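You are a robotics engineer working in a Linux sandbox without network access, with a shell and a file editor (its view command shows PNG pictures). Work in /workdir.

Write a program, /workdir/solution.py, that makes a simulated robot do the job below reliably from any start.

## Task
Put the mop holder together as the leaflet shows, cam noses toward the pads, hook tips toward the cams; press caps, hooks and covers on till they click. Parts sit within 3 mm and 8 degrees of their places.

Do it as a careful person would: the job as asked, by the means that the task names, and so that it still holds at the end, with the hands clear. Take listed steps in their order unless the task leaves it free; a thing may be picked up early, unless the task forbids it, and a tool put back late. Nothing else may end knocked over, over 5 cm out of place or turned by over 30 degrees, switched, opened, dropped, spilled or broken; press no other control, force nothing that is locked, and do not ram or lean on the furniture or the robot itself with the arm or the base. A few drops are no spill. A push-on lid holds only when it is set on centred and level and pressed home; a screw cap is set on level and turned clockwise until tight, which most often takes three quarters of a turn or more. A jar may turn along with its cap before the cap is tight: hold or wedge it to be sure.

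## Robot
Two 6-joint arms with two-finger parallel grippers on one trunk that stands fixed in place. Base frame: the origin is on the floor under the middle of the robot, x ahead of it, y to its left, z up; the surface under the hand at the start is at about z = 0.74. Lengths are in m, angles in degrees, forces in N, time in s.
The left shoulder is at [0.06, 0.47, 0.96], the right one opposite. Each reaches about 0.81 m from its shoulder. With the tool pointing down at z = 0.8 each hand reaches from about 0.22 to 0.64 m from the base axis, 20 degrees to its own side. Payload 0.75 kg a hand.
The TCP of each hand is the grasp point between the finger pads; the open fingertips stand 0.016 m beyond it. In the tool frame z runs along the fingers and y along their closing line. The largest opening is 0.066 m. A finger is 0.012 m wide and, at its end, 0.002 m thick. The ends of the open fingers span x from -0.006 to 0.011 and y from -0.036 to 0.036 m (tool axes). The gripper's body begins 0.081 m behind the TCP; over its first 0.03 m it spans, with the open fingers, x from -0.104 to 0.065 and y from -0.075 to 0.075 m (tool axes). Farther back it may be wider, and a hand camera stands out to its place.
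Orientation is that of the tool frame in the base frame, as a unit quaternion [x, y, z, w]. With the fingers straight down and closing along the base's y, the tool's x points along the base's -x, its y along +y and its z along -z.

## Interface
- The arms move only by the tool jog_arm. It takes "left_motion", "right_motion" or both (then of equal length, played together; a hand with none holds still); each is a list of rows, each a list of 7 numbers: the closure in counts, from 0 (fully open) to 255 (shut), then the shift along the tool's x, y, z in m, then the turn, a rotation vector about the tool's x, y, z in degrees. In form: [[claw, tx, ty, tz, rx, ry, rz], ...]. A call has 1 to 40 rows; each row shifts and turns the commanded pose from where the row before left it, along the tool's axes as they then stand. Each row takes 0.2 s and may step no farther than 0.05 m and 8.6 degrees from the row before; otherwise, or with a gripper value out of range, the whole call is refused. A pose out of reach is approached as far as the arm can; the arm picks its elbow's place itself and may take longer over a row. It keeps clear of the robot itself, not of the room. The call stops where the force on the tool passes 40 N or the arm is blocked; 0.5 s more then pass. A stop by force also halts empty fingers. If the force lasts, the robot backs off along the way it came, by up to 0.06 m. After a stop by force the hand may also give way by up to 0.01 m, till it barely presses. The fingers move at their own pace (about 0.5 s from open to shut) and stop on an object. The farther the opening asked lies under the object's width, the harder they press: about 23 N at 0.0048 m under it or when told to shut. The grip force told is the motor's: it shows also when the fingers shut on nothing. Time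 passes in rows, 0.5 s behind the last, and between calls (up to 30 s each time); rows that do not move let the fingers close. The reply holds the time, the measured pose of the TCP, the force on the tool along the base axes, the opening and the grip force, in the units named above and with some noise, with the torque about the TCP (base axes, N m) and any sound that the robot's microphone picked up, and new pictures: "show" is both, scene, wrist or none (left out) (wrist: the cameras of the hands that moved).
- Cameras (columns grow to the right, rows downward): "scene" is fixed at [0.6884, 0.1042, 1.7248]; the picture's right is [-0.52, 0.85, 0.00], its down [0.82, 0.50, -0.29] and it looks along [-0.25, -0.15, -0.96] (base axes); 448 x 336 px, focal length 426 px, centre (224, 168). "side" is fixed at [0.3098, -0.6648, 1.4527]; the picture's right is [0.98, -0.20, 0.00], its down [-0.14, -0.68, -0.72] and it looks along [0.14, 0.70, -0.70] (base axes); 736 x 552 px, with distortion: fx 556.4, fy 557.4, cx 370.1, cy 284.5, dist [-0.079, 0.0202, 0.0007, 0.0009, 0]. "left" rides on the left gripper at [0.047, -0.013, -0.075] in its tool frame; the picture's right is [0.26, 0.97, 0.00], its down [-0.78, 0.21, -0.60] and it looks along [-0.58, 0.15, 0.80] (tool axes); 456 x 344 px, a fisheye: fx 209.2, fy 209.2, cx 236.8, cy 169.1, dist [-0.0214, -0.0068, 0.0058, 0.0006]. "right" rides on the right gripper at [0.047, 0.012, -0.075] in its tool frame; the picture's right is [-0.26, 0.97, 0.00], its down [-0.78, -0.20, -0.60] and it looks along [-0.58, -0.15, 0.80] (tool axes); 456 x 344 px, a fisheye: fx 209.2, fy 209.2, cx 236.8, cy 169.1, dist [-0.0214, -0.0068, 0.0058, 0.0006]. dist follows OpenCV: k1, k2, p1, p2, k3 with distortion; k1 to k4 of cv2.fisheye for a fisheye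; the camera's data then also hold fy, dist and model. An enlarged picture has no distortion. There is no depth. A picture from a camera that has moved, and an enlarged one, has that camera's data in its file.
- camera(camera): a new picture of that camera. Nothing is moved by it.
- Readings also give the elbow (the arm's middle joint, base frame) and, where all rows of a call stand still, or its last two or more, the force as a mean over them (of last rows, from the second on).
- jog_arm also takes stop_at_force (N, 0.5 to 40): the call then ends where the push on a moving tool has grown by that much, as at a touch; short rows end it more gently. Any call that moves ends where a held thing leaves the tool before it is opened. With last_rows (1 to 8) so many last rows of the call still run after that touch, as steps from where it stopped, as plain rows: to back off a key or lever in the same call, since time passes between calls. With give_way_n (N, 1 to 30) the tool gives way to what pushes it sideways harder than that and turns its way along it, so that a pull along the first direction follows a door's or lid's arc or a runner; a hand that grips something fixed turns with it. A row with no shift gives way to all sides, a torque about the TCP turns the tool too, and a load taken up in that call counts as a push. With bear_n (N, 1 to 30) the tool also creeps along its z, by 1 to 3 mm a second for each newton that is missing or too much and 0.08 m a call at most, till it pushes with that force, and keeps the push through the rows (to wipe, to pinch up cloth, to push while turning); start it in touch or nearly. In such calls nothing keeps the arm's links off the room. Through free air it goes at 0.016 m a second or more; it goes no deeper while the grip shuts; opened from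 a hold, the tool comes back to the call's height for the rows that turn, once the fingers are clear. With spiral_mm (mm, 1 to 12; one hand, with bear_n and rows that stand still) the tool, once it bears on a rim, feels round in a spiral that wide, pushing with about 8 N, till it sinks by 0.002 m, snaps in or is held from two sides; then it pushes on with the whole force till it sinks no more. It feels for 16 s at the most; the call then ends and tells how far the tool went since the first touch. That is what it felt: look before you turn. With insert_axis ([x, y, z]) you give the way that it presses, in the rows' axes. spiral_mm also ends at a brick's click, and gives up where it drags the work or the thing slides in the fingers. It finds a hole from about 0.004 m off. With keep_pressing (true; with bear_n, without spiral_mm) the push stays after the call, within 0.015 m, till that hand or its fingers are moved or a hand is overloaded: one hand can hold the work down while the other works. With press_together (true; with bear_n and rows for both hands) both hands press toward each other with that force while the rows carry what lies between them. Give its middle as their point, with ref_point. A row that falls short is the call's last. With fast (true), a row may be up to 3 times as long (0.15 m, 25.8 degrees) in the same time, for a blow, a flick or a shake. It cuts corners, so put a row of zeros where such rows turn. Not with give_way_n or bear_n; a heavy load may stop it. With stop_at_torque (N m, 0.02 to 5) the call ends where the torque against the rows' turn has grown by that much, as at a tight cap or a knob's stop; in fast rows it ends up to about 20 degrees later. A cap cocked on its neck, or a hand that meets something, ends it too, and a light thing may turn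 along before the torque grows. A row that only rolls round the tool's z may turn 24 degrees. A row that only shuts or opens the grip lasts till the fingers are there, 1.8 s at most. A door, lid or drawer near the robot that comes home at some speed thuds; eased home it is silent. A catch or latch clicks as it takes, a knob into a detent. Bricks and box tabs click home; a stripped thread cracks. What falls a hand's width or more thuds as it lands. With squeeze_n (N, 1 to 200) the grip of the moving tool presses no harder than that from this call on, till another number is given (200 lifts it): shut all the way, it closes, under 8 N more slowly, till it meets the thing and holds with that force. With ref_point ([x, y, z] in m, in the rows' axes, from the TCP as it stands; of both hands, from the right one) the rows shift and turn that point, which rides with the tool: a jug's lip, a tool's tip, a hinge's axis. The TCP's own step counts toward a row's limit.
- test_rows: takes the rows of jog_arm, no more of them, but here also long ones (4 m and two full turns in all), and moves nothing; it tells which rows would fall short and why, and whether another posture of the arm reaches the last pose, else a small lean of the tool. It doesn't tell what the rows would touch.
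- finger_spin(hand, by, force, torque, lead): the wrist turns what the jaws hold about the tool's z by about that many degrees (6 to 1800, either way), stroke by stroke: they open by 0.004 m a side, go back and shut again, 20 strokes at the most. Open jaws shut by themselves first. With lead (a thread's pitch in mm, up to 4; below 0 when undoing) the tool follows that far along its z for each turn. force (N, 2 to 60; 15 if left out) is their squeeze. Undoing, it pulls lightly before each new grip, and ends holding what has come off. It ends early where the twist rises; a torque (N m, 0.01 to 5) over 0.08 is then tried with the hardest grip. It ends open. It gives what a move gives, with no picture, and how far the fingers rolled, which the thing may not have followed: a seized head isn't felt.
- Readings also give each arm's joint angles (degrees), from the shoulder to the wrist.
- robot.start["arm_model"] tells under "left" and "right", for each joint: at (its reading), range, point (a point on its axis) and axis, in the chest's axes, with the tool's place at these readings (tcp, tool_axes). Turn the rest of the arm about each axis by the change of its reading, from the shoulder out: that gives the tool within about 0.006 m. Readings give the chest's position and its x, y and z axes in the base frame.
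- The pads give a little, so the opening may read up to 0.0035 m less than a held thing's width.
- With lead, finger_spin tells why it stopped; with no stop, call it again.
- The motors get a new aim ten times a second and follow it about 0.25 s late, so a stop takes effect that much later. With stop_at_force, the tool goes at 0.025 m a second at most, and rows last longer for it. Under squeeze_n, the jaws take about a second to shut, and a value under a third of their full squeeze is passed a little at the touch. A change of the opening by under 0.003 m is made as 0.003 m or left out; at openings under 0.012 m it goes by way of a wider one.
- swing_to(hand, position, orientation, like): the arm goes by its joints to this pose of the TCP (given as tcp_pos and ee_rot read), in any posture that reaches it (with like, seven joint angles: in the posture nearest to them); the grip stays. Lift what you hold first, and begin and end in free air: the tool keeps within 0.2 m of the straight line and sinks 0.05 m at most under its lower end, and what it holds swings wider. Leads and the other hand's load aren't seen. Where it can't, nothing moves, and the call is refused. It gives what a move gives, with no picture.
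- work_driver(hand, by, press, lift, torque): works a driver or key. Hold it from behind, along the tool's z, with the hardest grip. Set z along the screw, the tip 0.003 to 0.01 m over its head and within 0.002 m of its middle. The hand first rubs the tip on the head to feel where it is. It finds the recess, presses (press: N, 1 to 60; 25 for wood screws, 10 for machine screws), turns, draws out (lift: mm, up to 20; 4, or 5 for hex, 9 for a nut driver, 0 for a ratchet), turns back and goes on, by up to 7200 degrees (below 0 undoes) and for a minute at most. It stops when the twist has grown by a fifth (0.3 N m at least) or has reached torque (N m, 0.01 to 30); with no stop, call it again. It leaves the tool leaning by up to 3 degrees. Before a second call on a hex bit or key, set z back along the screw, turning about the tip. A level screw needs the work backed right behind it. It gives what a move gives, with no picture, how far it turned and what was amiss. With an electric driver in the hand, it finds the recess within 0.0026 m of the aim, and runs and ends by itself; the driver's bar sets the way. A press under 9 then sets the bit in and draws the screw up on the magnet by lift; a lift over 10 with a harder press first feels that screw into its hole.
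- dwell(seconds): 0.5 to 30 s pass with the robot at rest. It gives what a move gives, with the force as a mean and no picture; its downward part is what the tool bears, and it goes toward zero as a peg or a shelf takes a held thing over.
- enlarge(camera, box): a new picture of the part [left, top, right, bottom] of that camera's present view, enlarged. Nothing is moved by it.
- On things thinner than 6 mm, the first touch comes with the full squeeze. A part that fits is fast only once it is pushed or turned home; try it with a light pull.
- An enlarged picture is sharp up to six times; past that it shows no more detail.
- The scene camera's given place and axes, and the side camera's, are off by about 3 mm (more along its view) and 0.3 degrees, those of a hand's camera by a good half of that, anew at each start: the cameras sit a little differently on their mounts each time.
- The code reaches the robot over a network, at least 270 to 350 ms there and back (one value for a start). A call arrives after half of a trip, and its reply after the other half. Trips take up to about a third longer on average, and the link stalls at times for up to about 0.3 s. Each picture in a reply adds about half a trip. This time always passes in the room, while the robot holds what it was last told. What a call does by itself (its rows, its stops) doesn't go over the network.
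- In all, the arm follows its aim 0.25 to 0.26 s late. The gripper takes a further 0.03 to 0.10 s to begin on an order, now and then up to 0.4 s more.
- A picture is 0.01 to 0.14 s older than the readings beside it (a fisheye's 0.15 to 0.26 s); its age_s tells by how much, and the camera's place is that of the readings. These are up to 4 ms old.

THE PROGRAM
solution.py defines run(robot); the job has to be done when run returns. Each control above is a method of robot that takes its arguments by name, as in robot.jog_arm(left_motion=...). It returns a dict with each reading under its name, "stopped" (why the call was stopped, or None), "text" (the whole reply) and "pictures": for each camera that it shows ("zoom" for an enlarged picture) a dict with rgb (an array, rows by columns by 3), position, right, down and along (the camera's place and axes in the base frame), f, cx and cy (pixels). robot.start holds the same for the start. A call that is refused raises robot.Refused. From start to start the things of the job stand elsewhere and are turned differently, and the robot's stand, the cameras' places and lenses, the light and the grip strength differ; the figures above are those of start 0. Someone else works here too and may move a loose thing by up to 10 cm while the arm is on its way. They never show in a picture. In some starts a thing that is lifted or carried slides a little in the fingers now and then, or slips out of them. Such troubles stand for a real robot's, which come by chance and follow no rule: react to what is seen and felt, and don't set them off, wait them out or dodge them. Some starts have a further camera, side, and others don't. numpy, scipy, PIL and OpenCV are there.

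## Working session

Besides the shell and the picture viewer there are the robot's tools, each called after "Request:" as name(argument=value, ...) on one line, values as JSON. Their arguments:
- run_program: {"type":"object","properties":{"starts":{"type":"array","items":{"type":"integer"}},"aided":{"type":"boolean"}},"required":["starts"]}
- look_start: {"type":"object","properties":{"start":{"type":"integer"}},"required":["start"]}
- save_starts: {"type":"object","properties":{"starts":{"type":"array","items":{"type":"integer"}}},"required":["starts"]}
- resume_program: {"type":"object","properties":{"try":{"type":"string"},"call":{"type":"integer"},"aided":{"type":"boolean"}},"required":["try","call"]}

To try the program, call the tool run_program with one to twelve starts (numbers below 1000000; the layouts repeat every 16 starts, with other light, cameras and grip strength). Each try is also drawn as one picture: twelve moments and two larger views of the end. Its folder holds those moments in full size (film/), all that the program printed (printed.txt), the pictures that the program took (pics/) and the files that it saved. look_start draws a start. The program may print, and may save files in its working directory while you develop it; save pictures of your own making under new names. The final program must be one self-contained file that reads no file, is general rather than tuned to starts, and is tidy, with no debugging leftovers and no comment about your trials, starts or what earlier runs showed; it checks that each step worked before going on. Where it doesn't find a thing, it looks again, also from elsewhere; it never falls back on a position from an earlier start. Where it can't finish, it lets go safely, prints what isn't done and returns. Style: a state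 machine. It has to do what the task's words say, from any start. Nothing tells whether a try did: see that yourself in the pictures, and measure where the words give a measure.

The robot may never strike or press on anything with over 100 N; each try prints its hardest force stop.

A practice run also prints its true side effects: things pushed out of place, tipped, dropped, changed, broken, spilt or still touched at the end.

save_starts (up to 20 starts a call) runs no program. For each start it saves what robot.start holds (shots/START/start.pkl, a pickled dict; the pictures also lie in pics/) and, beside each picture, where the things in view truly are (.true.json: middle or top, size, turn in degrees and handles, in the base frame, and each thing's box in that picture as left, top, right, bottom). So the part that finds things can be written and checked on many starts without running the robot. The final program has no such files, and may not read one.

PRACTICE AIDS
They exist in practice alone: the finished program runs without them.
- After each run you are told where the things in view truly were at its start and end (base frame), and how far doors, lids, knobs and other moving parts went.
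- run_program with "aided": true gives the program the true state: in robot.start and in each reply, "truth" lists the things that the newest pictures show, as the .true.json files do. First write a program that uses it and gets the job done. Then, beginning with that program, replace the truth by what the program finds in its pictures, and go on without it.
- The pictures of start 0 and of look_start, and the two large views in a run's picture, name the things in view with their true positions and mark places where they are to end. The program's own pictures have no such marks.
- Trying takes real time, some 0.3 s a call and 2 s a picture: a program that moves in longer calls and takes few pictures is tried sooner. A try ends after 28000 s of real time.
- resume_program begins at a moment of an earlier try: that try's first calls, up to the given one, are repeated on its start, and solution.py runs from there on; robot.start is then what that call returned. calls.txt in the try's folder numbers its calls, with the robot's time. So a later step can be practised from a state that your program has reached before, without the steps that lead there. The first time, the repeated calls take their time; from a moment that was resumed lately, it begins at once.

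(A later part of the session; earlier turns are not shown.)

```bash
cd /workdir/dev; cat s70_seeing.py
```

```text
# ---------------------------------------------------------------------------
# Finding the rail and the parts in pictures
# ---------------------------------------------------------------------------

def spot_rail(view):
    """A rough pose of the rail: the grey bar with wood all round it."""
    cell = 4 * MM
    x, y = np.meshgrid(np.arange(0.05, 1.0, cell), np.arange(-0.7, 0.7, cell))
    ground = np.dstack([x, y, np.full_like(x, BOARD_LEVEL + 8 * MM)])
    pixels = view.project(ground)
    rgb = sample(view.smooth, pixels)
    warmth = tint(rgb) @ (0, 1, -1)
    lit = view.shows(pixels) & (rgb.mean(-1) > 0.4 * np.percentile(rgb.mean(-1), 85))
    greyness = (np.clip((0.1 - warmth) / 0.06, -1, 1) * lit).astype(np.float32)
    offsets = np.dstack(np.meshgrid(*[np.arange(-60, 61) * cell] * 2))
    found = []
    for yaw in range(-180, 0, 3):
        outside = (np.abs(offsets @ rot("z", yaw)[:2, :2]) - RAIL.points[:, :2].max(0)).max(-1)
        bar, ring = outside < -2 * MM, (outside > 6 * MM) & (outside < 36 * MM)
        score = cv2.filter2D(greyness, -1, bar / bar.sum() - ring / ring.sum(), borderType=cv2.BORDER_CONSTANT)
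        found.append((score.max(), pose(rot("z", yaw), ground.reshape(-1, 3)[score.argmax()] - 8 * MM * UP)))
    score, T = max(found, key=lambda pair: pair[0])
    return T if score > 0.7 else None


def measure_rail(view, rough, covariance, hand=(), fitted=()):
    """The rail's pose, either way round, or None where its edges aren't there. fitted: parts in its frame."""
    fits = [fit_shape(view, RAIL, T, covariance, hand, [(BENCH, T), *((shape, T @ at) for shape, at in fitted)], 6000)
            for T in (rough, rough @ pose(rot("z", 180)))]
    fit = max(fits, key=lambda fit: fit.count)
    return fit.T if fit.support > 0.6 and fit.count > 100 else None


def locate_rail(robot, camera, covariance):
    """The rail's level pose by a camera at rest: spotted in its whole view, measured in an enlarged one."""
    view = View(robot.camera(camera=camera)["pictures"][camera])
    rough = spot_rail(view)
    if rough is None:
        return None
    box = view.box(view.project(rough[:3, 3]), np.ptp(view.project(apply(rough, RAIL.points)), axis=0) / 2 + 12)
    T = measure_rail(View(robot.enlarge(camera=camera, box=box)["pictures"]["zoom"]), rough, covariance)
    return None if T is None else pose(rot("z", heading(T)), T[:3, 3])


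def within_brackets(view, rail):
    """Whether the view shows the board's black brackets at the corners of a rail that has this pose."""
    pixels = view.project(apply(rail, np.array([[bracket.centre for bracket in make_brackets()]])))
    dark = sample(colour_masks(view)[PAD].astype(np.float32), pixels)[view.shows(pixels)]
    return len(dark) >= 4 and dark.mean() > 0.7


def fix_hand(arm, view, rail, resting, held=()):
    """Corrects the arm's calibration, and the view's pose, if the view shows the rail about where it should."""
    A = adjoint(inv(rail) @ arm.hand)
    doubt = A @ (arm.calibration.doubt(arm.joints) + spread(0.8, 0.3)) @ A.T
    trials = 5000 if np.trace(doubt[3:, 3:]) > DEG ** 2 else 900
    fit = fit_shape(view, RAIL, rail, doubt, [*arm.bodies(), *held], resting, trials)
    offset = to_twist(inv(rail) @ fit.T)
    if fit.support < 0.6 or fit.count < 40 or offset @ np.linalg.solve(doubt, offset) > 28:
        return False
    information = fit.information + 0.05 * np.linalg.inv(doubt)
    apparent = fit.T @ from_twist(np.linalg.solve(information, fit.pull))
    covariance = np.linalg.inv(A.T @ information @ A) * (1 + fit.count / 60) + spread(0.1, 0.05)
    arm.calibration.learn(arm.joints, rail @ inv(apparent) @ arm.hand, covariance)
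    view.T = arm.hand @ arm.mount
    return True


def fix_mount(arm, view):
    """Corrects where the camera sits on the hand by where the view, in shades of grey, shows the fingers."""
    view.T, view.smooth = arm.mount, np.dstack([view.smooth.mean(-1)] * 3)
    backdrop = Shape(block(GREY, 4000, 4000, 300, 310)), np.eye(4)
    fit = fit_shape(view, finger_shape(arm.gap), np.eye(4), spread(2.5, 0.1), [backdrop], trials=6000)
    if fit.support > 0.6:
        arm.mount = inv(fit.T) @ arm.mount
        arm.calibration.values[18:] += to_twist(fit.T)


def balance_white(arm, view, rail):
    """Sets the gains of the hand's camera so that the rail looks grey."""
    pixels = np.dstack(np.meshgrid(*[np.arange(4, size - 4, 4) for size in view.size]))
    owner = cast([(RAIL, rail), *arm.bodies()], view.T[:3, 3], view.rays(pixels.reshape(-1, 2)))[2]
    gains = GREY / np.median(sample(view.smooth, pixels).reshape(-1, 3)[owner == 0], 0)
    arm.white = arm.white * gains / gains.mean()


def grown(mask, pixels):
    disc = cv2.getStructuringElement(cv2.MORPH_ELLIPSE, (2 * int(pixels) + 1,) * 2)
    return cv2.dilate(mask.astype(np.uint8), disc) > 0


def colour_masks(view):
    _, red, blue = np.moveaxis(tint(view.smooth), -1, 0)
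    level = view.smooth.mean(-1)
    yellowish = blue < -0.06 - 0.2 * red
    masks = {CAM: (red > 0.155) & yellowish,
             COVER: (red > 0.1) & (red + blue > 0.075) & ~yellowish,
             CAP: (red < -0.05) & (red + blue < -0.15),
             HOOK: (blue > 0.03) & (blue - red > 0.08)}
    masks[PAD] = (level < 0.52 * np.percentile(level, 75)) & (red - blue < 0.115) & ~np.any(list(masks.values()), 0)
    return masks


@dataclass(eq=False)
class Sighting:
    kind: Kind
    T: np.ndarray
    overlap: float   # of its outline with its colour
    support: float   # of its edges
    shown: float     # share of it that isn't hidden
    information: np.ndarray   # of a twist in its own frame

    @property
    def merit(self):
        return self.overlap + 0.5 * self.support + 0.25 * self.shown

    @property
    def sound(self):
        return self.overlap > 0.66 and self.support > 0.45 and self.shown > 0.35

    @property
    def centre(self):
        return apply(self.T, self.kind.shape.centre)

    def weighed_against(self, expected, covariance):
        """The likeliest pose, given an expected one, and the chi square of their difference."""
        twist = to_twist(inv(expected) @ self.T)
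        doubt = covariance + about(self.kind, self.T, spread(0.4, 0.7))
        surprise = np.linalg.solve(np.eye(6) + self.information @ doubt, self.information @ twist)
        return expected @ from_twist(covariance @ surprise), twist @ surprise

    def is_near(self, other):
        return self.kind is other.kind and np.linalg.norm(self.centre - other.centre) < 20 * MM

    def is_shade_of(self, other):
        """Whether this is only another part's dark side, taken for a pad."""
        return self.kind is PAD and other.kind is not PAD and np.linalg.norm(self.centre - other.centre) < 12 * MM


LEANS = Rotation.from_rotvec([(a * DEG, b * DEG, 0) for a, b in itertools.product(range(-40, 41, 5), repeat=2)
                              if np.hypot(a, b) <= 40]).as_matrix()


class Scene:
    """One picture, with what is known to be in it: the rail, the bench and the hand."""

    def __init__(self, view, rail, bench, hand, located):
        self.view, self.bench, self.level = view, bench, bench[2, 3]
        self.located = located   # whether the camera's pose was measured in this very picture
        self.fixed = [(RAIL, rail), (BENCH, bench), (FLOOR, np.eye(4)), *hand]
        self.masks = colour_masks(view)
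        coarse = np.dstack(np.meshgrid(*[np.linspace(1, size - 2, size // 3) for size in view.size]))
        _, colour, owner = cast(self.fixed, view.T[:3, 3], view.rays(coarse.reshape(-1, 2)))
        dark = (np.isin(owner, (-1, 2)) | (colour.max(1) < 60)).astype(np.uint8).reshape(coarse.shape[:2])
        self.dark_anyway = grown(cv2.resize(dark, tuple(view.size), interpolation=cv2.INTER_NEAREST), 6)

    def evidence(self, kind):
        """For each pixel: 1 for the kind's colour, 0 where something may hide it, else -1."""
        own = self.masks[kind] & ~self.dark_anyway if kind is PAD else self.masks[kind]
        return np.where(own, 1, np.where(np.any(list(self.masks.values()), 0), 0, -1)).astype(np.float32)

    def silhouette(self, shape, T, corner, size, scale=1.0):
        canvas = np.zeros(tuple(size[::-1]), np.float32)
        for solid in shape.solids:
            pixels = (self.view.project(apply(T, solid.points)) - corner) * scale
            cv2.fillConvexPoly(canvas, cv2.convexHull(np.rint(pixels * 8).astype(np.int32)), 1.0, shift=3)
        return canvas

    def examine(self, kind, guess, covariance, others=(), evidence=None, trials=900):
        """Fits a part from a guess and rates the outcome."""
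        view = self.view
        evidence = self.evidence(kind) if evidence is None else evidence
        fit = fit_shape(view, kind.shape, guess, covariance, [*self.fixed, *others], trials=trials)
        outline = view.project(apply(fit.T, kind.shape.points))
        step = max(1.0, np.sqrt(np.prod(np.ptp(outline, axis=0))) / 30)
        rim = 5 * MM * view.scale_at(fit.T[:3, 3])
        grid = np.dstack(np.meshgrid(*map(np.arange, outline.min(0) - rim, outline.max(0) + rim, (step, step))))
        rays, eye, part = view.rays(grid.reshape(-1, 2)), view.T[:3, 3], (kind.shape, fit.T)
        whole, visible = (cast(bodies, eye, rays)[2].reshape(grid.shape[:2]) == 0
                          for bodies in ([part], [part, *self.fixed]))
        seen = sample(evidence, grid) * view.shows(grid, 0)
        right, wrong = np.sum(seen[visible] > 0.3), np.sum(seen[visible] < -0.3)
        stray = np.sum(seen[grown(whole, rim / step) & ~whole] > 0.3)
        vagueness = (0.16 if kind is PAD else 0.08) * MM   # of the edges as a whole
        redundancy = 1 + fit.count * (vagueness * view.scale_at(fit.T[:3, 3])) ** 2
        return Sighting(kind, fit.T, right / max(right + wrong + stray, 1), fit.support,
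                        (right + wrong) / max(whole.sum(), 1), fit.information / redundancy)

    def ground_levels(self, points):
        eye = points.mean(0) + 5 * UP
        rays = unit(points - eye)
        levels = eye[2] + cast(self.fixed[:2], eye, rays)[0] * rays[:, 2]
        return np.clip(levels, self.level - 9 * MM, self.level + 18 * MM)

    def unrest(self, sighting):
        """A handicap for a pose in which a part would float, sink in or topple."""
        points = apply(sighting.T, surface_points(sighting.kind.shape, 3 * MM))
        heights = points[:, 2] - self.ground_levels(points)
        feet = (points - sighting.centre)[heights < heights.min() + 2.5 * MM, :2] / MM
        overhang = -cv2.pointPolygonTest(cv2.convexHull(feet.astype(np.float32)), (0, 0), True)
        return min(0.025 * (max(abs(heights.min()) / MM - 2.5, 0) + max(overhang, 0)), 0.25)

    def settled(self, kind, turns, spot):
        """How a part over a spot comes to rest from each of these orientations: as low as the ground lets it."""
        reach = int(kind.shape.radius / MM) + 2
        offsets = np.dstack([*np.meshgrid(*[np.arange(-reach, reach + 1) * MM] * 2), np.zeros((2 * reach + 1,) * 2)])
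        ground = self.ground_levels(spot + offsets.reshape(-1, 3)).reshape(offsets.shape[:2])
        ground = cv2.dilate(ground, np.ones((7, 7)))
        points = surface_points(kind.shape, 5 * MM) - kind.shape.centre
        for R in turns:
            x, y, z = np.moveaxis(LEANS @ R @ points.T, 1, 0)
            heights = (ground[(y / MM + reach + 0.5).astype(int), (x / MM + reach + 0.5).astype(int)] - z).max(1)
            yield LEANS[heights.argmin()] @ R, heights.min()

    def lying_guesses(self, kind, middle, evidence):
        """Ways to lie on the ground that explain the kind's colour round a pixel: (handicap, leans, pose)."""
        view = self.view
        cell, spot = 0.7 * MM, view.on_level(middle, self.level + 8 * MM)
        levels = self.ground_levels(np.vstack([spot, spot + (kind.shape.radius + 3 * MM) * unit(circle(1, 0))]))
        scale = 1 / (cell * view.scale_at(view.on_level(middle, levels[0])))
        size = np.full(2, int(3.2 * kind.shape.radius / cell))
        searched = middle + (np.dstack(np.meshgrid(*[np.arange(2 * size[0])] * 2)) - size) / scale
        patch = np.maximum(sample(evidence, searched) * view.shows(searched, 0) - 0.1, -0.7)
        guesses = []
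        for rest, leans in itertools.product(kind.rests, {False, np.ptp(levels) > 2 * MM}):
            turns = rot("z", range(0, 360 // (len(kind.turns) if abs(rest[2, 2]) > 0.9 else 1), 15)) @ rest
            own = apply(kind.lying(rest, spot, 0), kind.shape.centre)[2]
            ways = [(R, levels[0] + own) for R in turns]
            if leans:
                ways = self.settled(kind, turns, view.on_level(middle, levels.mean() + own))
            found, handicap = [], 0.05 * (rest is not kind.rests[0]) + 0.02 * leans
            for R, height in ways:
                T = pose(R, view.on_level(middle, height) - R @ kind.shape.centre)
                template = self.silhouette(kind.shape, T, middle - size / scale / 2, size, scale)
                _, score, _, at = cv2.minMaxLoc(cv2.matchTemplate(patch, template, cv2.TM_CCORR))
                centre = view.on_level(middle + (at - size / 2) / scale, height)
                found.append((score * (1 - handicap), handicap, leans, pose(R, centre - R @ kind.shape.centre)))
            found.sort(key=lambda guess: -guess[0])
            turned_round = [guess for guess in found if np.trace(guess[3][:3, :3].T @ found[0][3][:3, :3]) < 0]
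            guesses += found[:1] + turned_round[:1]
        best = max(guess[0] for guess in guesses)
        return [guess[1:] for guess in guesses if guess[0] > max(0, 0.7 * best)]

    def explain(self, kind, blob, evidence, expected, others):
        """The best account of a blob: a part where one is expected, or lying flat, or leaning."""
        view, tried = self.view, []
        for T, covariance in expected:
            outline = self.silhouette(kind.shape, T, 0, view.size)
            if outline[blob].sum() > 0.2 * max(min(outline.sum(), blob.sum()), 1):
                tried.append((self.examine(kind, T, covariance, others, evidence), -0.03))
        middle = np.argwhere(blob).mean(0)[::-1]
        for handicap, leans, T in self.lying_guesses(kind, middle, evidence):
            along_view = np.r_[view.rays(middle), 0, 0, 0] * (5 if leans else 2) * MM
            doubt = spread((2, 2, 0.5), (6, 6, 7) if leans else (0.6, 0.6, 7)) + np.outer(along_view, along_view)
            sighting = self.examine(kind, T, about(kind, T, doubt), others, evidence, 400)
            tried.append((sighting, handicap + self.unrest(sighting)))
        if not tried:
            return None
        best = max(tried, key=lambda pair: pair[0].merit - pair[1])[0]
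        if best.overlap > 0.5 and min(best.overlap, best.support) < 0.85:
            leaning = self.examine(kind, best.T, about(kind, best.T, spread(3, 15)), others, evidence, 3000)
            best = leaning if leaning.merit > best.merit + 0.08 else best
        if kind is PAD and self.shows_ribs_at_foot(best.T):
            reversed_pose = best.T @ pose(UPSIDE_DOWN, 2 * PAD.shape.centre)
            return self.examine(kind, reversed_pose, about(kind, reversed_pose, spread(1, 3)), others, evidence)
        return best

    def shows_ribs_at_foot(self, T):
        """Whether a pad that was fitted at this pose is the other way up: its ribs belong near its top."""
        eye = unit(apply(inv(T), self.view.T[:3, 3]) - PAD.shape.centre)
        y, z = np.meshgrid(np.arange(-40, 40) / 16 * RIB_PITCH, np.add.outer((18.5, 2.3), np.arange(20) * 0.4))
        pixels = self.view.project(apply(T, np.dstack([np.full_like(y, 6 * np.sign(eye[0])), y, z]) * MM))
        if abs(eye[0]) < 0.3 or sample(self.masks[PAD].astype(np.float32), pixels).mean() < 0.99:
            return False
        strips = sample(self.view.smooth, pixels).reshape(2, 5, 4, -1, 3).mean((2, 4))
        waves = np.exp(2j * np.pi * np.outer(y[0], (1, 2, 3)) / RIB_PITCH) * np.hanning(len(y[0]))[:, None]
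        near_top, near_foot = np.abs((strips - strips.mean(-1, keepdims=True)) @ waves).sum((1, 2))
        return near_foot > 1.3 * near_top

    def faces(self, T):
        return angle_between(T[:3, 3] - self.view.T[:3, 3], self.view.rays(self.view.size / 2)) < 45

    def lacks(self, kind, T):
        """Whether the picture shows clearly that there is no part at this pose."""
        if not self.faces(T):
            return False
        inside = self.evidence(kind)[self.silhouette(kind.shape, T, 0, self.view.size) > 0]
        enough = (12 * MM * self.view.scale_at(T[:3, 3])) ** 2
        return np.sum(inside < 0) > max(enough, 3 * np.sum(inside >= 0))

    def find(self, kind, expected=(), others=()):
        """Sightings of a kind's parts, but for the others. expected: (pose, covariance) pairs worth a try."""
        view, evidence, sightings = self.view, self.evidence(kind), []
        for shape, T in others:
            if shape is kind.shape and self.faces(T):
                known = grown(self.silhouette(shape, T, 0, view.size), 3 * MM * view.scale_at(T[:3, 3]))
                evidence[known & (evidence > 0)] = 0
        unexplained = cv2.morphologyEx((evidence > 0).astype(np.uint8), cv2.MORPH_OPEN, np.ones((3, 3)))
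        for _ in range(16):
            count, labels, stats, middles = cv2.connectedComponentsWithStats(unexplained)
            spots = view.on_level(middles, self.level + 8 * MM)
            areas = stats[:, cv2.CC_STAT_AREA] / np.array([view.scale_at(spot) for spot in spots]) ** 2
            wanted = on_bench(self.bench, spots) & (areas > (11 * MM) ** 2) & (np.arange(count) > 0)
            if not wanted.any():
                break
            blob = labels == np.argmax(areas * wanted)
            best = self.explain(kind, blob, evidence, expected, others)
            if best and best.sound and on_bench(self.bench, best.centre):
                sightings.append(best)
                covered = grown(self.silhouette(kind.shape, best.T, 0, view.size), 2)
                evidence[covered & (evidence > 0)] = 0
                blob = covered if (covered & blob).any() else blob
            unexplained[blob] = 0
        return sightings


def about(kind, T, covariance):
    """A covariance about a part's centre along the base's axes, as one of its own twist."""
    A = adjoint(pose(T[:3, :3].T, kind.shape.centre))
    return A @ covariance @ A.T


def on_bench(bench, points):
    """Whether points are over the board or the strip of table round it."""
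    local = apply(inv(bench), points)[..., :2]
    return np.all((local > BOARD_LOW - 42 * MM) & (local < BOARD_HIGH + (40 * MM, 15 * MM)), -1)
```

```bash
cd /workdir/dev; cat s20_things.py; cat faults3.py; diff -r bak28 . 2>/dev/null | grep -v '^Only'
```

```text
# ---------------------------------------------------------------------------
# The things of the job, in millimetres. The rail's frame lies on the board under
# the rail's middle: x runs from each pin to its pad, y from the hooks to the pins.
# ---------------------------------------------------------------------------

GREY, WOOD, BEIGE, BLACK = (150, 153, 157), (168, 137, 100), (160, 150, 130), (40, 40, 40)
ORANGE, GREEN, RED, BLUE = (215, 105, 25), (55, 138, 62), (190, 76, 72), (70, 118, 178)

BOARD_LEVEL = 0.749
BOARD_LOW, BOARD_HIGH = np.array([-420, -205]) * MM, np.array([420, 145]) * MM
PINS = [(x, 16) for x in (-120, -20, 80)]
POCKETS = [(x, 14) for x in (-67, 33, 133)]
SOCKETS = [(x, -30) for x in (-120, -20, 80)]
BOSSES = [(-167, 0), (167, 0)]
STAND_HOLES = [(x, -100) for x in (180, 240, 300)]
RIB_PITCH = 5.6   # on a pad's wide faces


def make_rail():
    solids = [block(GREY, 379.6, 89.6, 0.4, 7.9)]
    for at in PINS:
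        solids.append(rod(GREY, [(9.9, 7.9), (9.9, 31.2), (9.2, 32.6)], *at))
        solids.append(rod(GREY, [(5.6, 32.6), (5.6, 38.8), (3.1, 41.1)], *at))
    for at in POCKETS:
        hole = block(GREY, 13.2, 37.2, 8, 17.7, *at)
        solids.append(block(GREY, 18.6, 42.7, 7.9, 17.7, *at, hole=hole))
    for at in SOCKETS:
        hole = block(GREY, 9, 9, 8, 15.8, *at)
        solids.append(block(GREY, 15.7, 15.7, 7.9, 15.8, *at, hole=hole))
        solids.append(block((66, 67, 69), 9.2, 9.2, 7.9, 8.1, *at))
    for x, y in BOSSES:
        sizes = (15.8, 47.9, 7.9), (15.8, 47.9, 14.2), (13.1, 45.1, 17.3)
        solids.append(Solid(GREY, *[rectangle(*size, x, y) for size in sizes]))
        solids += [rod((70, 70, 70), [(6, 17), (6, 17.35)], x, screw) for screw in (-13, 13)]
    return Shape(*solids)


def make_brackets():
    return [block(BLACK, length, width, 0, 6, i * x, j * y) for i, j in itertools.product((-1, 1), repeat=2)
            for length, width, x, y in ((29, 8, 184.5, 50), (8, 29, 195, 39.5))]


def make_bench():
    """The hooks' stand, the brackets round the rail, the board and the table."""
    stand = block(WOOD, 160, 28, 0, 14, *STAND_HOLES[1])
    board, table = block(WOOD, 840, 350, -9, 0, 0, -30), block(BEIGE, 2000, 540, -30, -9, 0, 26)
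    return Shape(stand, *make_brackets(), board, table)


def make_cam():
    def ring(z):
        return np.vstack([circle(15.7, z, 17, 0, np.linspace(-69.3, 69.3, 11)),
                          circle(27.7, z, 0, 0, np.linspace(69.3, 290.7, 17))])
    bore = rod(ORANGE, [(10.9, 0.3), (10.9, 23.7)])
    return Shape(Solid(ORANGE, ring(0.3), ring(23.7), hole=bore))


def make_pad():
    sizes = (9, 32.7, 0.3), (12, 35.8, 3.4), (12, 35.8, 27.2), (10.4, 34.2, 28)
    ribs = block(BLACK, 12.9, 30, 11, 25.5)
    return Shape(Solid(BLACK, *[rectangle(*size) for size in sizes]), ribs)


def make_cap():
    rings = [circle(*size) for size in ((20.9, 0.2), (20.9, 11.6), (11, 13.3), (1, 14))]
    return Shape(Solid(GREEN, *rings, hole=rod(GREEN, [(6.6, 0.2), (6.6, 9)])))


def make_hook():
    peg = Solid(BLUE, rectangle(5, 5, 0), rectangle(7.8, 7.8, 3), rectangle(7.8, 7.8, 11))
    return Shape(peg, block(BLUE, 11.5, 11.7, 11, 13), block(BLUE, 11.3, 7.8, 13, 54.2),
                 block(BLUE, 11.4, 19.6, 54.2, 60.7, 0, 5.9))


def make_cover():
    return Shape(block(RED, 24.5, 57, 0.1, 14.9, hole=block(RED, 17, 49, 0.1, 11)))


RAIL, BENCH, FLOOR = make_rail(), make_bench(), Shape(block(BEIGE, 6000, 6000, -10, 0))


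def finger_shape(gap):
    """The tapering ends of both fingers, in the tool's frame."""
    half = gap / MM / 2
    return Shape(*[Solid(BLACK, rectangle(35.8, 18.1, -30, -1.6, s * (half + 13.65)),
                         rectangle(10.1, 1.5, 16, 2, s * (half + 0.75))) for s in (-1, 1)])


def palm_shape(gap):
    """The rest of the hand but for its camera: knuckles, slide, wrist and the housing at its back."""
    knuckle = (42, -81, -6), (56, -45, -3), (56, -37, -3), (40, -29, -2)
    solids = [Solid(BLACK, *[rectangle(width, 22, z, x, s * (gap / MM / 2 + 16))
                             for width, z, x in knuckle]) for s in (-1, 1)]
    housing = (22, -138, -76), (58, -113, -89), (8, -91, -103)
    solids.append(Solid(BLACK, *[rectangle(width, 44, z, x) for width, z, x in housing]))
    return Shape(*solids, block(BLACK, 70, 150, -113, -81, -6), block(BLACK, 66, 56, -225, -113, -3),
                 block(BLACK, 40, 30, -135, -113, -52))


def camera_shape(side):
    y = 14.5 if side == "right" else -14.5
    return Shape(Solid(BLACK, rectangle(6, 18, -71.5, 54, y), rectangle(24, 22, -83, 53, y),
                       rectangle(8, 18, -95, 52, y)))


PINCH = np.array([2, 0, 14]) * MM   # where the fingertips bear on a thing, in the tool's frame
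TIPS = np.array([2, 0, 16]) * MM    # the end of the shut fingers


@dataclass
class Grip:
    """A way to pinch a part; at yaw 0 the fingers close along its y."""
    yaw: float
    point: tuple
    width: float
    cost: float = 0.0
    tilts: tuple = (0, 180)   # least and greatest lean of the tool from the part's axis
    overhang: float = 0.0     # how far the part juts out above the fingers


@dataclass(eq=False)
class Kind:
    name: str
    shape: Shape
    places: list        # of its seats on the rail
    level: float        # of its foot when it is seated
    entry: float        # how far above that it first meets the rail
    guided: float       # and from where on its seat surely guides it
    turns: tuple        # turns about its axis that leave it the same
    rests: list         # how it can lie on a flat top
    grips: list
    clicks: bool
    push: float         # the hardest push, in N, to give it while it is between the fingers
    slack: tuple = (2.5, 4, 8, 12)           # mm sideways and upward, degrees of tilt and turn on its seat
    grasps: np.ndarray = field(init=False)   # tool poses in the part's frame
    widths: np.ndarray = field(init=False)   # between the shut fingers
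    spans: np.ndarray = field(init=False)    # that the open fingers have to pass
    costs: np.ndarray = field(init=False)

    def __post_init__(self):
        found = []
        for grip, flip, tilt in itertools.product(self.grips, (0, 180), range(-175, 181, 5)):
            if grip.tilts[0] <= abs(tilt) <= grip.tilts[1]:
                R = rot("z", grip.yaw + flip) @ rot("y", 180 - tilt)
                found.append((pose(R, np.array(grip.point) * MM - R @ PINCH), grip.width * MM,
                              (grip.width + 2 * grip.overhang) * MM, grip.cost))
        self.grasps, self.widths, self.spans, self.costs = (np.array(column) for column in zip(*found))

    def lying(self, R, centre, level):
        """Its pose when it is turned by R, has its centre over this point and stands on this level."""
        turned = self.shape.points @ R.T
        return pose(R, [*(centre[:2] - (R @ self.shape.centre)[:2]), level - turned[:, 2].min()])


UPRIGHT, UPSIDE_DOWN = np.eye(3), rot("x", 180)

CAM = Kind("cam", make_cam(), PINS, 8, 33, 19, (0,), [UPRIGHT, rot("x", 90) @ rot("z", -20.7)],
           [Grip(yaw, (0, 0, 12), 28, abs(yaw) / 30) for yaw in (-16, -8, 0, 8, 16)]
           + [Grip(90, (5.5, 0, 12), 39, 2.0)], clicks=False, push=4, slack=(2, 2, 4, 4.5))
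PAD = Kind("pad", make_pad(), POCKETS, 8, 10, 3.5, (0, 180),
           [UPRIGHT, rot("y", 90), rot("x", 90), UPSIDE_DOWN],
           [Grip(0, (0, 0, 17.5), 36)]
           + [Grip(90, (0, y, z), 12, 0.5 + abs(y) / 12 + (z - 17.5) / 4)
              for y, z in ((0, 17.5), (-8, 18.5), (8, 18.5), (-11.5, 21), (11.5, 21))],
           clicks=False, push=4, slack=(1.8, 2, 4, 3))
CAP = Kind("cap", make_cap(), PINS, 32.6, 8.5, 3.5, tuple(range(0, 360, 15)),
           [UPRIGHT, rot("x", 90), UPSIDE_DOWN],
           [Grip(yaw, (0, 0, z), 21, cost)
            for yaw in range(0, 180, 15) for z, cost in ((5.5, 0.0), (7, 0.4))],
           clicks=True, push=19)
HOOK = Kind("hook", make_hook(), SOCKETS, 5, 11, 4.5, (0,),
            [rot("y", 90), rot("y", -90), rot("x", 92.3), rot("x", -76.7)],
            [Grip(90, (0, 0, z), 12, abs(z - 34) / 20) for z in (26, 34, 44)]
            + [Grip(0, (0, 0, z), 8, 1.5, (tilt, 180 - tilt), overhang=12) for z, tilt in ((24, 45), (28, 55))],
            clicks=True, push=29)
COVER = Kind("cover", make_cover(), BOSSES, 8, 9.4, 3.5, (0, 180),
             [UPRIGHT, rot("y", 90), UPSIDE_DOWN],
             [Grip(90, (0, y, z), 25, abs(y) / 12 + (z - 6) / 6)
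              for y in (-16, -8, 0, 8, 16) for z in (6, 8.5)]
             + [Grip(0, (0, 0, 7.5), 58, 1.0)], clicks=True, push=9)

KINDS = (CAM, PAD, CAP, HOOK, COVER)
LEAFLET_STEPS = ((CAM, PAD), (CAP,), (HOOK, COVER))


# ---- development only: cams that are found turned, and a board that is found shifted ----
_FAULT = dict(rng=np.random.default_rng(), turned={}, shifts=0, n=0)
_choose = Assembly.choose
def choose(self):
    rng, work, F = _FAULT['rng'], self.work, _FAULT
    if F['n'] == 0:
        for seat, when in zip(work.seats_of(CAM), rng.permutation([PAD, CAP, HOOK])):
            angle = rng.choice([-1, 1]) * rng.uniform(25, 150 if when is PAD else 110)
            seat.T = seat.T @ pose(rot('z', angle)); F['turned'][seat] = (when, angle)
        F['at'] = [int(rng.integers(4, 12)), int(rng.integers(16, 30))]; F['sizes'] = list(rng.permutation([14, 45]))
    F['n'] += 1
    for seat, (when, angle) in list(F['turned'].items()):
        if not work.free_seats(when):
            seat.T = seat.T @ pose(rot('z', -angle)); del F['turned'][seat]
            trace('DROP turned', angle=float(angle), x=float(apply(inv(work.rail), seat.T[:3, 3])[0] * 1000))
    if F['n'] in F['at']:
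        size = F['sizes'].pop()
        T = work.bench @ pose(rot('z', rng.normal() * size / 14), rot('z', rng.uniform(0, 360))[:, 0] * size * MM * (1, 0.6, 1))
        trace('DROP shifted', change=to_twist(inv(work.bench) @ T))
        work.move_board(T); work.move_rail(T); self.rail_checked = False
    return _choose(self)
Assembly.choose = choose
diff -r bak28/s10_geometry.py ./s10_geometry.py
71a72,78
> def poses_between(start, end, shift=15 * MM):
>     """Poses that lead from start to end in even steps of at most this shift and 5 degrees."""
>     twist = to_twist(inv(start) @ end)
>     shares = np.linspace(0, 1, 2 + int(np.max(sizes(twist) / (shift, 5 * DEG))))[1:]
>     return np.array([start @ from_twist(share * twist) for share in shares])
> 
> 
diff -r bak28/s20_things.py ./s20_things.py
39a40,44
> def make_brackets():
>     return [block(BLACK, length, width, 0, 6, i * x, j * y) for i, j in itertools.product((-1, 1), repeat=2)
>             for length, width, x, y in ((29, 8, 184.5, 50), (8, 29, 195, 39.5))]
> 
> 
42,45c47
<     solids = [block(WOOD, 160, 28, 0, 14, *STAND_HOLES[1])]
<     for i, j in itertools.product((-1, 1), repeat=2):
<         solids.append(block(BLACK, 29, 8, 0, 6, i * 184.5, j * 50))
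<         solids.append(block(BLACK, 8, 29, 0, 6, i * 195, j * 39.5))
---
>     stand = block(WOOD, 160, 28, 0, 14, *STAND_HOLES[1])
47c49
<     return Shape(*solids, board, table)
---
>     return Shape(stand, *make_brackets(), board, table)
diff -r bak28/s60_arm.py ./s60_arm.py
108,113c108,111
<     def line_to(self, target, shift=15 * MM):
<         """Goes straight to a hand pose nearby."""
<         start = self.hand
<         twist = to_twist(inv(start) @ target)
<         shares = np.linspace(0, 1, 2 + int(np.linalg.norm(twist[:3]) / shift))[1:]
<         hands = np.array([start @ from_twist(share * twist) for share in shares])
---
>     def line_to(self, target, shift=15 * MM, pivot=(0, 0, 0)):
>         """Goes straight to a hand pose nearby, turning about a point of the hand."""
>         offset = pose(p=pivot)
>         hands = poses_between(self.hand @ offset, target @ offset, shift) @ inv(offset)
diff -r bak28/s70_seeing.py ./s70_seeing.py
46a47,53
> def within_brackets(view, rail):
>     """Whether the view shows the board's black brackets at the corners of a rail that has this pose."""
>     pixels = view.project(apply(rail, np.array([[bracket.centre for bracket in make_brackets()]])))
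>     dark = sample(colour_masks(view)[PAD].astype(np.float32), pixels)[view.shows(pixels)]
>     return len(dark) >= 4 and dark.mean() > 0.7
> 
> 
48c55
<     """Corrects the arm's calibration, and the view's pose, by where the view shows the rail."""
---
>     """Corrects the arm's calibration, and the view's pose, if the view shows the rail about where it should."""
53c60,61
<     if fit.support < 0.6 or fit.count < 40:
---
>     offset = to_twist(inv(rail) @ fit.T)
>     if fit.support < 0.6 or fit.count < 40 or offset @ np.linalg.solve(doubt, offset) > 28:
diff -r bak28/s80_job.py ./s80_job.py
74a75,79
>     def move_board(self, T):
>         for part in self.loose:
>             part.T = T @ inv(self.bench) @ part.T
>         self.bench = T
> 
246c251,254
<         trace('rail', change=to_twist(inv(work.rail) @ rail))
---
>         if within_brackets(view, rail):
>             rail = pose(rot("z", heading(rail)), [*rail[:2, 3], work.bench[2, 3]])
>             work.move_board(rail)
>         trace('rail', change=to_twist(inv(work.rail) @ rail), board=work.bench is rail)
318a327,337
>     def turn_within_reach(self):
>         """The pose nearest to the right one that the hand can give its part without taking it off the seat."""
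>         arm, alike = self.arm, self.seat.T @ pose(rot("z", self.seat.kind.turns))
>         way = poses_between(self.part.T, alike[(alike[:, :3, 0] @ self.part.T[:3, 0]).argmax()])[:20]
>         hands = way @ self.plan.grasp
>         free = within_limits(arm.calibration.joints(hands), -2)
>         free &= self.work.terrain().hand_room(arm.side, hands, arm.gap) > -2 * MM
>         if not free.all():
>             arm.failures.append(self.part.T @ self.plan.grasp)
>         return way[max(np.cumprod(free).sum() - 1, 0)]
> 
365a385,387
>         A = adjoint(self.work.bench)
>         for arm in self.arms:   # a small shift of the board comes to the same as one of the arms' bases
>             arm.calibration.loosen(base=A @ spread((5, 5, 0), (0, 0, 0.8)) @ A.T)
474,476c496,497
<         arm, seat, clicks = self.arm, self.seat, self.arm.clicks
<         alike = seat.T @ pose(rot("z", seat.kind.turns))
<         goal = alike[(alike[:, :3, 0] @ self.part.T[:3, 0]).argmax()]
---
>         arm, seat, start = self.arm, self.seat, self.part.T
>         clicks, gap, held, points = arm.clicks, arm.gap, inv(arm.hand) @ start, seat.kind.shape.points
478,479c499,500
<         target, points = goal @ inv(self.part.T) @ arm.hand, seat.kind.shape.points
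<         high_side = (apply(self.part.T, points) - apply(goal, points))[:, 2].max()
---
>         goal = self.turn_within_reach()
>         high_side = (apply(start, points) - apply(goal, points))[:, 2].max()
481c502,506
<             arm.line_to(shifted(target, share * max(high_side - 2 * MM, 0) * UP))
---
>             wanted = shifted(goal, share * max(high_side - 2 * MM, 0) * UP)
>             arm.line_to(wanted @ inv(held), pivot=held[:3, 3])
>             if arm.gap < gap - 3 * MM or np.linalg.norm((arm.hand @ held - wanted)[:2, 3]) > 7 * MM:
>                 arm.failures.append(start @ self.plan.grasp)
>                 break
619c644,647
<         self.work.observe(self.look_at(np.r_[arm.hand[:2, 3], self.work.bench[2, 3]], 103))
---
>         scene = self.look_at(np.r_[arm.hand[:2, 3], self.work.bench[2, 3]], 103)
>         if scene.faces(self.seat.T) and not scene.located:
>             return self.refind_rail
>         self.work.observe(scene)
```

```bash
cd /workdir/dev; cat lib.py; cat q10.py; cat snap.py; ls /workdir; ls /workdir/tries 2>/dev/null | tail -8
```

```text
import glob,json,pickle,time,os,sys
trace=lambda *a,**k:None
for f in sorted(glob.glob('/workdir/dev/s[0-9]*_*.py')): exec(compile(open(f).read(),f,'exec'))
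from util import load,save,montage
np.set_printoptions(precision=2,suppress=True,linewidth=200)
U=np.array([1000]*3+[1/DEG]*3)
NAMES={'grip cam':CAM,'grip pad':PAD,'cam cap':CAP,'tool hook':HOOK,'screw cover':COVER}
def truth(s):
    T={}
    for c in ['scene','side','left','right']:
        for x in json.load(open(f'/workdir/shots/{s}/pics/000_{c}.true.json'))['things']:
            if x['name'] in NAMES: T[(x['name'],tuple(x['centre']))]=x
    h=max([k[1] for k in T if k[0]=='tool hook'],key=lambda c:c[1])
    rail=pose(rot('z',-90),(h[0]+0.095,h[1]+0.18,0.749));out=[]
    for x in T.values():
        k=NAMES[x['name']];R=rot('z',x['yaw'])
        if x['tilt']>60: R=R@rot('y',90)
        out.append((k,pose(R,x['centre']-R@k.shape.centre),x))
    return rail,out
def overlay(view,bodies,others=(),k=2):
    im=cv2.resize(np.clip(view.rgb,0,255).astype(np.uint8),None,fx=k,fy=k,interpolation=cv2.INTER_CUBIC)
    for i,(s,T) in enumerate(bodies):
        e=visible_edges(view,s,T,list(others)+[b for j,b in enumerate(bodies) if j!=i],5)
        for p in e.pixels: cv2.circle(im,tuple(((p*k+(k-1)/2)*16).round().astype(int)),10,(255,0,255) if s is RAIL else (0,255,255),-1,cv2.LINE_AA,4)
    return im
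def readlog(run):
    d=glob.glob(f'/workdir/runs/{run}*')[0]
    L=pickle.load(open(d+'/log.pkl','rb'))
    return L
def pic(p):
    p=dict(p);p['rgb']=cv2.imdecode(p['rgb'],1);return p
def pics(L): return [(e['call'],c,pic(p)) for e in L if 'r' in e for c,p in e['r']['pictures'].items()]
def mkview(rgb,T,focal,middle):
    v=View(dict(rgb=rgb,right=T[:3,0],down=T[:3,1],along=T[:3,2],position=T[:3,3],f=focal[0],cx=middle[0]+.5,cy=middle[1]+.5));return v
def crop(view,bodies,point,half=45,size=270,others=()):
    k=max(1,int(round(size/2/half)));im=overlay(view,bodies,others,k);u=view.project(np.asarray(point))*k
    return cv2.resize(cv2.getRectSubPix(im,(2*half*k,2*half*k),(float(u[0]),float(u[1]))),(size,size),interpolation=cv2.INTER_AREA)
from lib import *
def score(view,rail):
    pixels = view.project(apply(rail, np.array([[bracket.centre for bracket in make_brackets()]])))
    dark = sample(colour_masks(view)[PAD].astype(np.float32), pixels)[view.shows(pixels)]
    return '%d:%.2f'%(len(dark),dark.mean())
for s in sorted(os.listdir('/workdir/shots'))[:16]:
    if not os.path.exists(f'/workdir/shots/{s}/start.pkl'): continue
    st=pickle.load(open(f'/workdir/shots/{s}/start.pkl','rb'));t=s
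    for c in ('left','right'):
        v=View(st['pictures'][c]);r=spot_rail(v)
        if r is None: t+=' -';continue
        r=measure_rail(v,r,spread((6,6,12),(4,4,2)))
        if r is None: t+=' x';continue
        t+=' | '+score(v,r)+' off '+score(v,r@pose(p=(0,.012,0)))+' '+score(v,r@pose(p=(.03,0,0)))
    print(t)
from lib import *
import io,base64,zlib
def restore(text):
    class Un(pickle.Unpickler):
        def persistent_load(s,p): return globals()[p[1]] if p[0]=='global' else None
    return Un(io.BytesIO(zlib.decompress(base64.b64decode(text)))).load()
def snaps(run,state=None): return [(e['call'],restore(e['text'])[0]) for e in readlog(run) if e['tag']=='snap' and state in(None,e['state'])]
__pycache__
dev
pics
runs
shots
solution.py
start0
```

```bash
cd /workdir/dev; cat s60_arm.py; cat rec.py
```

```text
# ---------------------------------------------------------------------------
# Moving an arm. Its joints are springs with friction: each trails its aim by a
# dead band, which is taken up beforehand, and the readings close the loop.
# ---------------------------------------------------------------------------

STIFFNESS = np.array([43, 265, 227, 78, 150, 10.4]) * DEG  # N m for each degree of trailing
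RESTING_PLAY = np.array([0, 0.6, 0, 0, 0, 0])               # where the aim equals the reading
ROW_SHIFT, ROW_TURN, MOST_ROWS = 30 * MM, 8.0 * DEG, 40


def descent(height, steps):
    """Stages (height, lean) of a fine descent. The hand rights itself as it sinks, so no joint sticks."""
    return np.outer(np.arange(steps, -1, -1), (height / steps, 0.62))


class Interrupted(Exception):
    """A move was stopped: the arm met something, or the part left the fingers."""


class Arm:
    def __init__(self, robot, side):
        self.robot, self.side = robot, side
        start = robot.start
        self.chain = Chain(side, np.add(start["chest position"], start["arm_model"][side]["point"][1]).round(3))
        self.calibration = Calibration(self.chain)
        self._read(start)
        self.aim = self.joints.copy()
        self.play = np.zeros(6)   # how far each aim leads within its dead band, from -1 to 1
        self.claw = 0
        self.clicks = 0
        self.failures = []        # hand poses at which a grasp or an insertion went wrong
        self.lens = View(start["pictures"][side])
        self.mount = inv(self.chain.tool(self.joints)) @ self.lens.T
        self.white = np.ones(3)

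    def _read(self, reply):
        def reading(name):
            return np.array(reply[f"{self.side}_{name}"], float)

        self.gap, self.force = float(reading("finger_gap")), reading("contact_force")
        joints = np.delete(reading("joint angles"), 2)
        tcp = self.chain.tool(joints)[:3, 3]
        J = (self.chain.tool(joints + np.eye(6) * 1e-3)[:, :3, 3] - tcp).T / 1e-3
        self.joints = joints + J.T @ np.linalg.solve(J @ J.T + np.eye(3) * 1e-5, reading("tcp_pos") - tcp)

    @property
    def hand(self):
        return self.calibration.hand(self.joints)

    def bodies(self):
        return [(finger_shape(self.gap), self.hand), (palm_shape(self.gap), self.hand)]

    def jacobian(self, point):
        """Shift of a point that rides with the hand, and the hand's turn, for a degree of each joint."""
        moved = self.calibration.hand(self.joints + np.eye(6) * 1e-3) @ inv(self.hand)
        return to_twist(pose(p=-point) @ moved @ pose(p=point)).T / 1e-3

    def dead_band(self):
        wrist = self.chain.frames(self.joints)[1]
        reach = np.linalg.norm(wrist[:2, 3] - self.chain.shoulder[:2])
        return np.array([0.17, 1.6 * reach, 0.48, 0.11, 0.19, 0.17])

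    def send(self, aims, shift=ROW_SHIFT):
        """Leads the motors' aim through these joint angles."""
        path, before = [self.aim], self.joints
        for aim in aims:
            for count in range(2, 200):
                leg = np.linspace(path[-1], aim, count)
                if np.all(sizes(steps_through(self.chain.tool(leg))) < (shift, ROW_TURN)):
                    break
            path.extend(leg[1:])
        steps = steps_through(self.chain.tool(np.array(path))) / np.repeat([1, DEG], 3)
        rows = [[self.claw, *step] for step in steps.tolist()]
        self.aim = path[-1]
        for first in range(0, len(rows), MOST_ROWS):
            reply = self.robot.jog_arm(**{f"{self.side}_motion": rows[first:first + MOST_ROWS]})
            self._read(reply)
            self.clicks += any(sound in str(reply.get("heard")) for sound in ("snap", "click"))
            if reply["stopped"]:
                self.aim, self.play = self.joints.copy(), RESTING_PLAY
                raise Interrupted(reply["stopped"])
        band, changes, moved = self.dead_band(), np.diff(path, axis=0), self.joints - before
        for change in changes:
            self.play = np.clip(self.play + change / band, -1, 1)
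        one_way = np.abs(changes.sum(0)) >= 0.99 * np.abs(changes).sum(0)
        self.play = np.where(one_way & (np.abs(moved) > 0.14), np.sign(moved), self.play)

    def lead(self, offsets):
        """Aims that take the joints through these offsets from where they are."""
        aims, play, last = [], self.play, np.zeros(6)
        for offset in offsets:
            moving = np.abs(offset - last) > 0.05
            play, last = np.where(moving, np.sign(offset - last), play), np.where(moving, offset, last)
            aims.append(self.aim + last + 0.85 * self.dead_band() * (play - self.play))
        return aims

    def joints_for(self, hands, like):
        joints = like + (self.calibration.joints(hands) - like + 180) % 360 - 180
        return np.clip(joints, JOINT_LOW - 2, JOINT_HIGH + 2)

    def follow(self, path, shift=ROW_SHIFT):
        """Goes through these joint angles in free air."""
        self.aim = self.joints + self.play * self.dead_band()
        self.send(self.lead(path - self.joints), shift)

    def line_to(self, target, shift=15 * MM, pivot=(0, 0, 0)):
        """Goes straight to a hand pose nearby, turning about a point of the hand."""
        offset = pose(p=pivot)
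        hands = poses_between(self.hand @ offset, target @ offset, shift) @ inv(offset)
        self.follow(self.joints_for(hands, self.joints))

    def rise(self, height):
        """Goes straight up, and makes good any drift on the way."""
        start = self.hand
        for share in (0.25, 1):
            self.line_to(shifted(start, share * height * UP), 8 * MM)

    def stage_poses(self, target, point, stages):
        """Hand poses above a target, leaning about a point of the hand, for (height, lean) stages."""
        at = apply(target, point)
        leans = Rotation.from_rotvec(stages[:, 1:] * DEG * self.chain.lean_axis(at)).as_matrix()
        return pose(leans, at + stages[:, :1] * UP - leans @ at) @ target

    def poise(self, target, point, stages):
        """Goes to the first stage of a descent, with a run-up that takes up the joints' play."""
        run_up, first = self.stage_poses(target, point, stages[0] + np.array([(8 * MM, 2.0), (0, 0)]))
        self.line_to(run_up)
        for _ in range(3):
            self.line_to(first)
            if np.linalg.norm(apply(self.hand, point) - apply(first, point)) < 4 * MM:
                break

    def ease(self, target, point, stages):
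        """Goes down through the stages, unless it is held up. All joints but the waist steer the point."""
        hands = self.stage_poses(target, point, stages)
        weights = np.repeat([1 / MM, 0.1 / DEG], 3)
        for wanted, step in zip(hands, np.diff(self.joints_for(hands, self.joints), axis=0)):
            at = apply(self.hand, point)
            if at[2] > apply(wanted, point)[2] + 7 * MM:
                break
            error = np.r_[np.clip(apply(wanted, point) - at, -5 * MM, 5 * MM), 0, 0, 0]
            trace('ease', error=error)
            J = weights[:, None] * self.jacobian(at)[:, 1:]
            self.send([self.aim + step + 0.65 * np.r_[0, np.linalg.pinv(J) @ (weights * error)]])

    def travel(self, target, terrain, load, clearance=22 * MM):
        """Goes to a hand pose over all that stands between. load holds points of what the hand carries."""
        start = self.hand
        shares = np.linspace(0, 1, 25)[:, None]
        between = self.joints + shares * (self.joints_for(target, np.zeros(6)) - self.joints)
        hands = self.calibration.hand(between)
        hands[:, :3, 3] = start[:3, 3] + shares * (target[:3, 3] - start[:3, 3])
        points = np.vstack([*hand_points(self.side, int(self.gap / MM)), *load])
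        room = terrain.headroom(hands, points, terrain.WIDENINGS[-1])
        needed = hands[:, 2, 3] + np.maximum(clearance - room, 0)
        hands[:, 2, 3] = np.minimum(np.maximum.accumulate(needed), np.maximum.accumulate(needed[::-1])[::-1])
        for _ in range(3):
            padded = np.pad(hands[:, 2, 3], 1, "edge")
            hands[:, 2, 3] = np.maximum(padded[1:-1], (padded[:-2] + padded[2:]) / 2)
        if hands[0, 2, 3] > start[2, 3] + 3 * MM:
            self.line_to(hands[0])
        steps = steps_through(hands) / np.repeat([ROW_SHIFT, ROW_TURN], 3)
        stride = int(np.clip(0.9 / np.linalg.norm(steps, axis=1).mean(), 1, 4))
        self.follow(self.joints_for(hands, between)[stride::stride])
        self.line_to(target)
        self.calibration.loosen(tool=spread(0.6, 0.2))

    def push_down(self, point, way, most_force):
        """Sinks a point of the hand by so much, then presses it ever harder till something clicks.

        It leaves off where the hand is held up early or slides on too far. Returns the way that is left.
        """
        joints, aim, play, hand, clicks = self.joints, self.aim, self.play, self.hand, self.clicks
        yielding = self.jacobian(apply(hand, point))[:3].T @ -UP / DEG / STIFFNESS

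        def bear(target, force):
            offset = self.joints_for(target, joints) - joints + force * yielding
            leaning = np.clip(play + offset / 0.1, -1, 1)
            self.send([aim + offset + 0.85 * self.dead_band() * (leaning - play)], 6 * MM)
            self.play = leaning

        def sunk():
            return (apply(hand, point) - apply(self.hand, point))[2]

        stages = [(depth, 0) for depth in np.linspace(0, way, 2 + int(abs(way) / (8 * MM)))[1:-1]]
        with contextlib.suppress(Interrupted):
            for depth, force in stages + [(way, force) for force in range(4, most_force + 1, 5)]:
                bear(shifted(hand, -depth * UP), force)
                trace('push', newtons=force, height=way - sunk(), force=self.force)
                if self.clicks > clicks or not depth - 5 * MM < sunk() < way + 3.5 * MM:
                    break
            bear(self.hand, 0)
        return way - sunk()

    def set_gap(self, gap):
        self.claw = int(round(255 * np.clip(1 - gap / MAX_GAP, 0, 1)))
        self.send([self.aim])

    def look(self, point=None, half=100):
        """A picture from the hand's camera: all of it, or so many pixels round a point, enlarged."""
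        camera = self.hand @ self.mount
        if point is None:
            picture = self.robot.camera(camera=self.side)["pictures"][self.side]
        else:
            box = self.lens.box(self.lens.pixels(apply(inv(camera), point)), half)
            picture = self.robot.enlarge(camera=self.side, box=box)["pictures"]["zoom"]
        view = View(picture, self.white)
        view.T = camera
        return view


# ---- development recorder ----
import pickle as _pickle, time as _time, traceback as _tb
_LOG = []
_STATE = dict(call=0, pic=0, clock=0.0, truth=None)
def note(tag, **kw):
    import copy
    _LOG.append(dict(tag=tag, call=_STATE['call'], **copy.deepcopy(kw)))
class _Recorder:
    def __init__(s, robot):
        s._r = robot; s.start = robot.start; s.Refused = robot.Refused
        _LOG.append(dict(tag='start', call=0, r=s._strip(robot.start)))
    def _strip(s, r):
        o = {k: v for k, v in r.items() if k != 'pictures'}
        o['pictures'] = {c: {a: (b if a != 'rgb' else cv2.imencode('.webp', np.ascontiguousarray(b), [cv2.IMWRITE_WEBP_QUALITY, 101])[1] if False else cv2.imencode('.png', np.ascontiguousarray(b))[1]) for a, b in p.items()} for c, p in (r.get('pictures') or {}).items()}
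        return o
    def __getattr__(s, name):
        f = getattr(s._r, name)
        def g(**kw):
            r = f(**kw); _STATE['call'] += 1; _STATE['clock'] = r.get('clock', _STATE['clock'])
            if r.get('stopped') or r.get('heard'): say('    HEARD %s STOP %s' % (r.get('heard'), r.get('stopped')))
            if r.get('truth'): _STATE['truth'] = r['truth']
            _LOG.append(dict(tag='call', call=_STATE['call'], name=name, kw=kw, r=s._strip(r)))
            return r
        return g
_run = run
def run(robot):
    try: _run(_Recorder(robot))
    except Exception: _tb.print_exc(); print(_tb.format_exc())
    finally: _pickle.dump(_LOG, open('log.pkl', 'wb'))
_OUT = []
def _fmt(k, v):
    if k in ('change', 'error'): return '%s=[%s]' % (k[:3], ' '.join('%.1f' % x for x in v * np.repeat([1000, 1 / DEG], 3)))
    if k in ('gap', 'width', 'depth', 'height'): return '%s=%.1f' % (k, v * 1000)
    if k == 'seen': return 'o%.2f s%.2f v%.2f' % (v.overlap, v.support, v.shown)
    if isinstance(v, np.ndarray): return '%s=[%s]' % (k, ' '.join('%.1f' % x for x in v.ravel()))
    if isinstance(v, float): return '%s=%.2f' % (k, v)
    return '%s=%s' % (k, v)
def say(text):
    with open('trace.txt', 'a') as f: f.write('%4d %4.0fs %s\n' % (_STATE['call'], _STATE['clock'], text))
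def trace(tag, scene=None, **kw):
    say('    ' + tag + ' ' + ' '.join(_fmt(k, v) for k, v in kw.items()))
    if scene is not None and kw.get('seen') is not None:
        note('seen', what=tag, kind=kw['seen'].kind.name, T=kw['seen'].T)
if 'Assembly' in globals():
    _step = Assembly.step
    def _step2(s, state):
        extra = ''
        if state.__name__ == 'approach':
            p = s.plan; H0 = s.part.T @ p.grasp; H = p.goal @ p.grasp
            tl = lambda H: np.degrees(np.arctan2(-H[2, 0], -H[2, 2]))
            extra = '%s at %s -> %s %s c%.1f w%.0f tilt %.0f>%.0f q%s' % (s.part.kind.name, (apply(inv(s.work.rail), s.part.centre) * 1000).round(), '%.0f' % (apply(inv(s.work.rail), s.seat.T[:3, 3])[0] * 1000) + ('' if p.final else ' STOPOVER'), p.arm.side, p.cost, p.width * 1000, tl(H0), tl(H), p.arm.calibration.joints(H).round())
        say(state.__name__.upper() + ' ' + extra)
        return _step(s, state)
    Assembly.step = _step2
    _look_at = Assembly.look_at
    def _look2(s, *a, **k):
        h0 = s.arm.hand; d = s.arm.calibration.doubt(s.arm.joints)
        sc = _look_at(s, *a, **k)
        note('look', side=s.arm.side, joints=s.arm.joints, hand0=h0, doubt=d, hand=s.arm.hand, mount=s.arm.mount, white=s.arm.white, gap=s.arm.gap, rail=s.work.rail, held=s.held, kind=s.part and s.part.kind.name,
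             loose=[(p.kind.name, p.T) for p in s.work.loose], seated=[(p.kind.name, p.T) for p in s.work.seats if p.filled])
        say('      fix ' + _fmt('change', to_twist(inv(h0) @ s.arm.hand))) if np.abs(h0 - s.arm.hand).max() > 0 else None
        return sc
    Assembly.look_at = _look2
import io as _io, base64 as _b64, zlib as _zlib
def _snapshot(job, state):
    class P(_pickle.Pickler):
        def persistent_id(s, o):
            if isinstance(o, Kind): return ('global', o.name.upper())
            if isinstance(o, type) and globals().get(o.__name__) is o and o.__name__ != 'Rotation': return ('global', o.__name__)
            if o is job.robot: return ('robot', None)
            if isinstance(o, np.ndarray) and o.size > 20000: return ('none', None)
    f = _io.BytesIO(); P(f).dump((job, state)); return _b64.b64encode(_zlib.compress(f.getvalue())).decode()
def _restore(text, robot):
    class Un(_pickle.Unpickler):
        def persistent_load(s, p): return globals()[p[1]] if p[0] == 'global' else robot if p[0] == 'robot' else None
    return Un(_io.BytesIO(_zlib.decompress(_b64.b64decode(text)))).load()
if 'Assembly' in globals():
    def _step3(s, state):
        _LOG.append(dict(tag='snap', call=_STATE['call'], state=state.__name__, text=_snapshot(s, state.__name__)))
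        return _step2(s, state)
    Assembly.step = _step3
```

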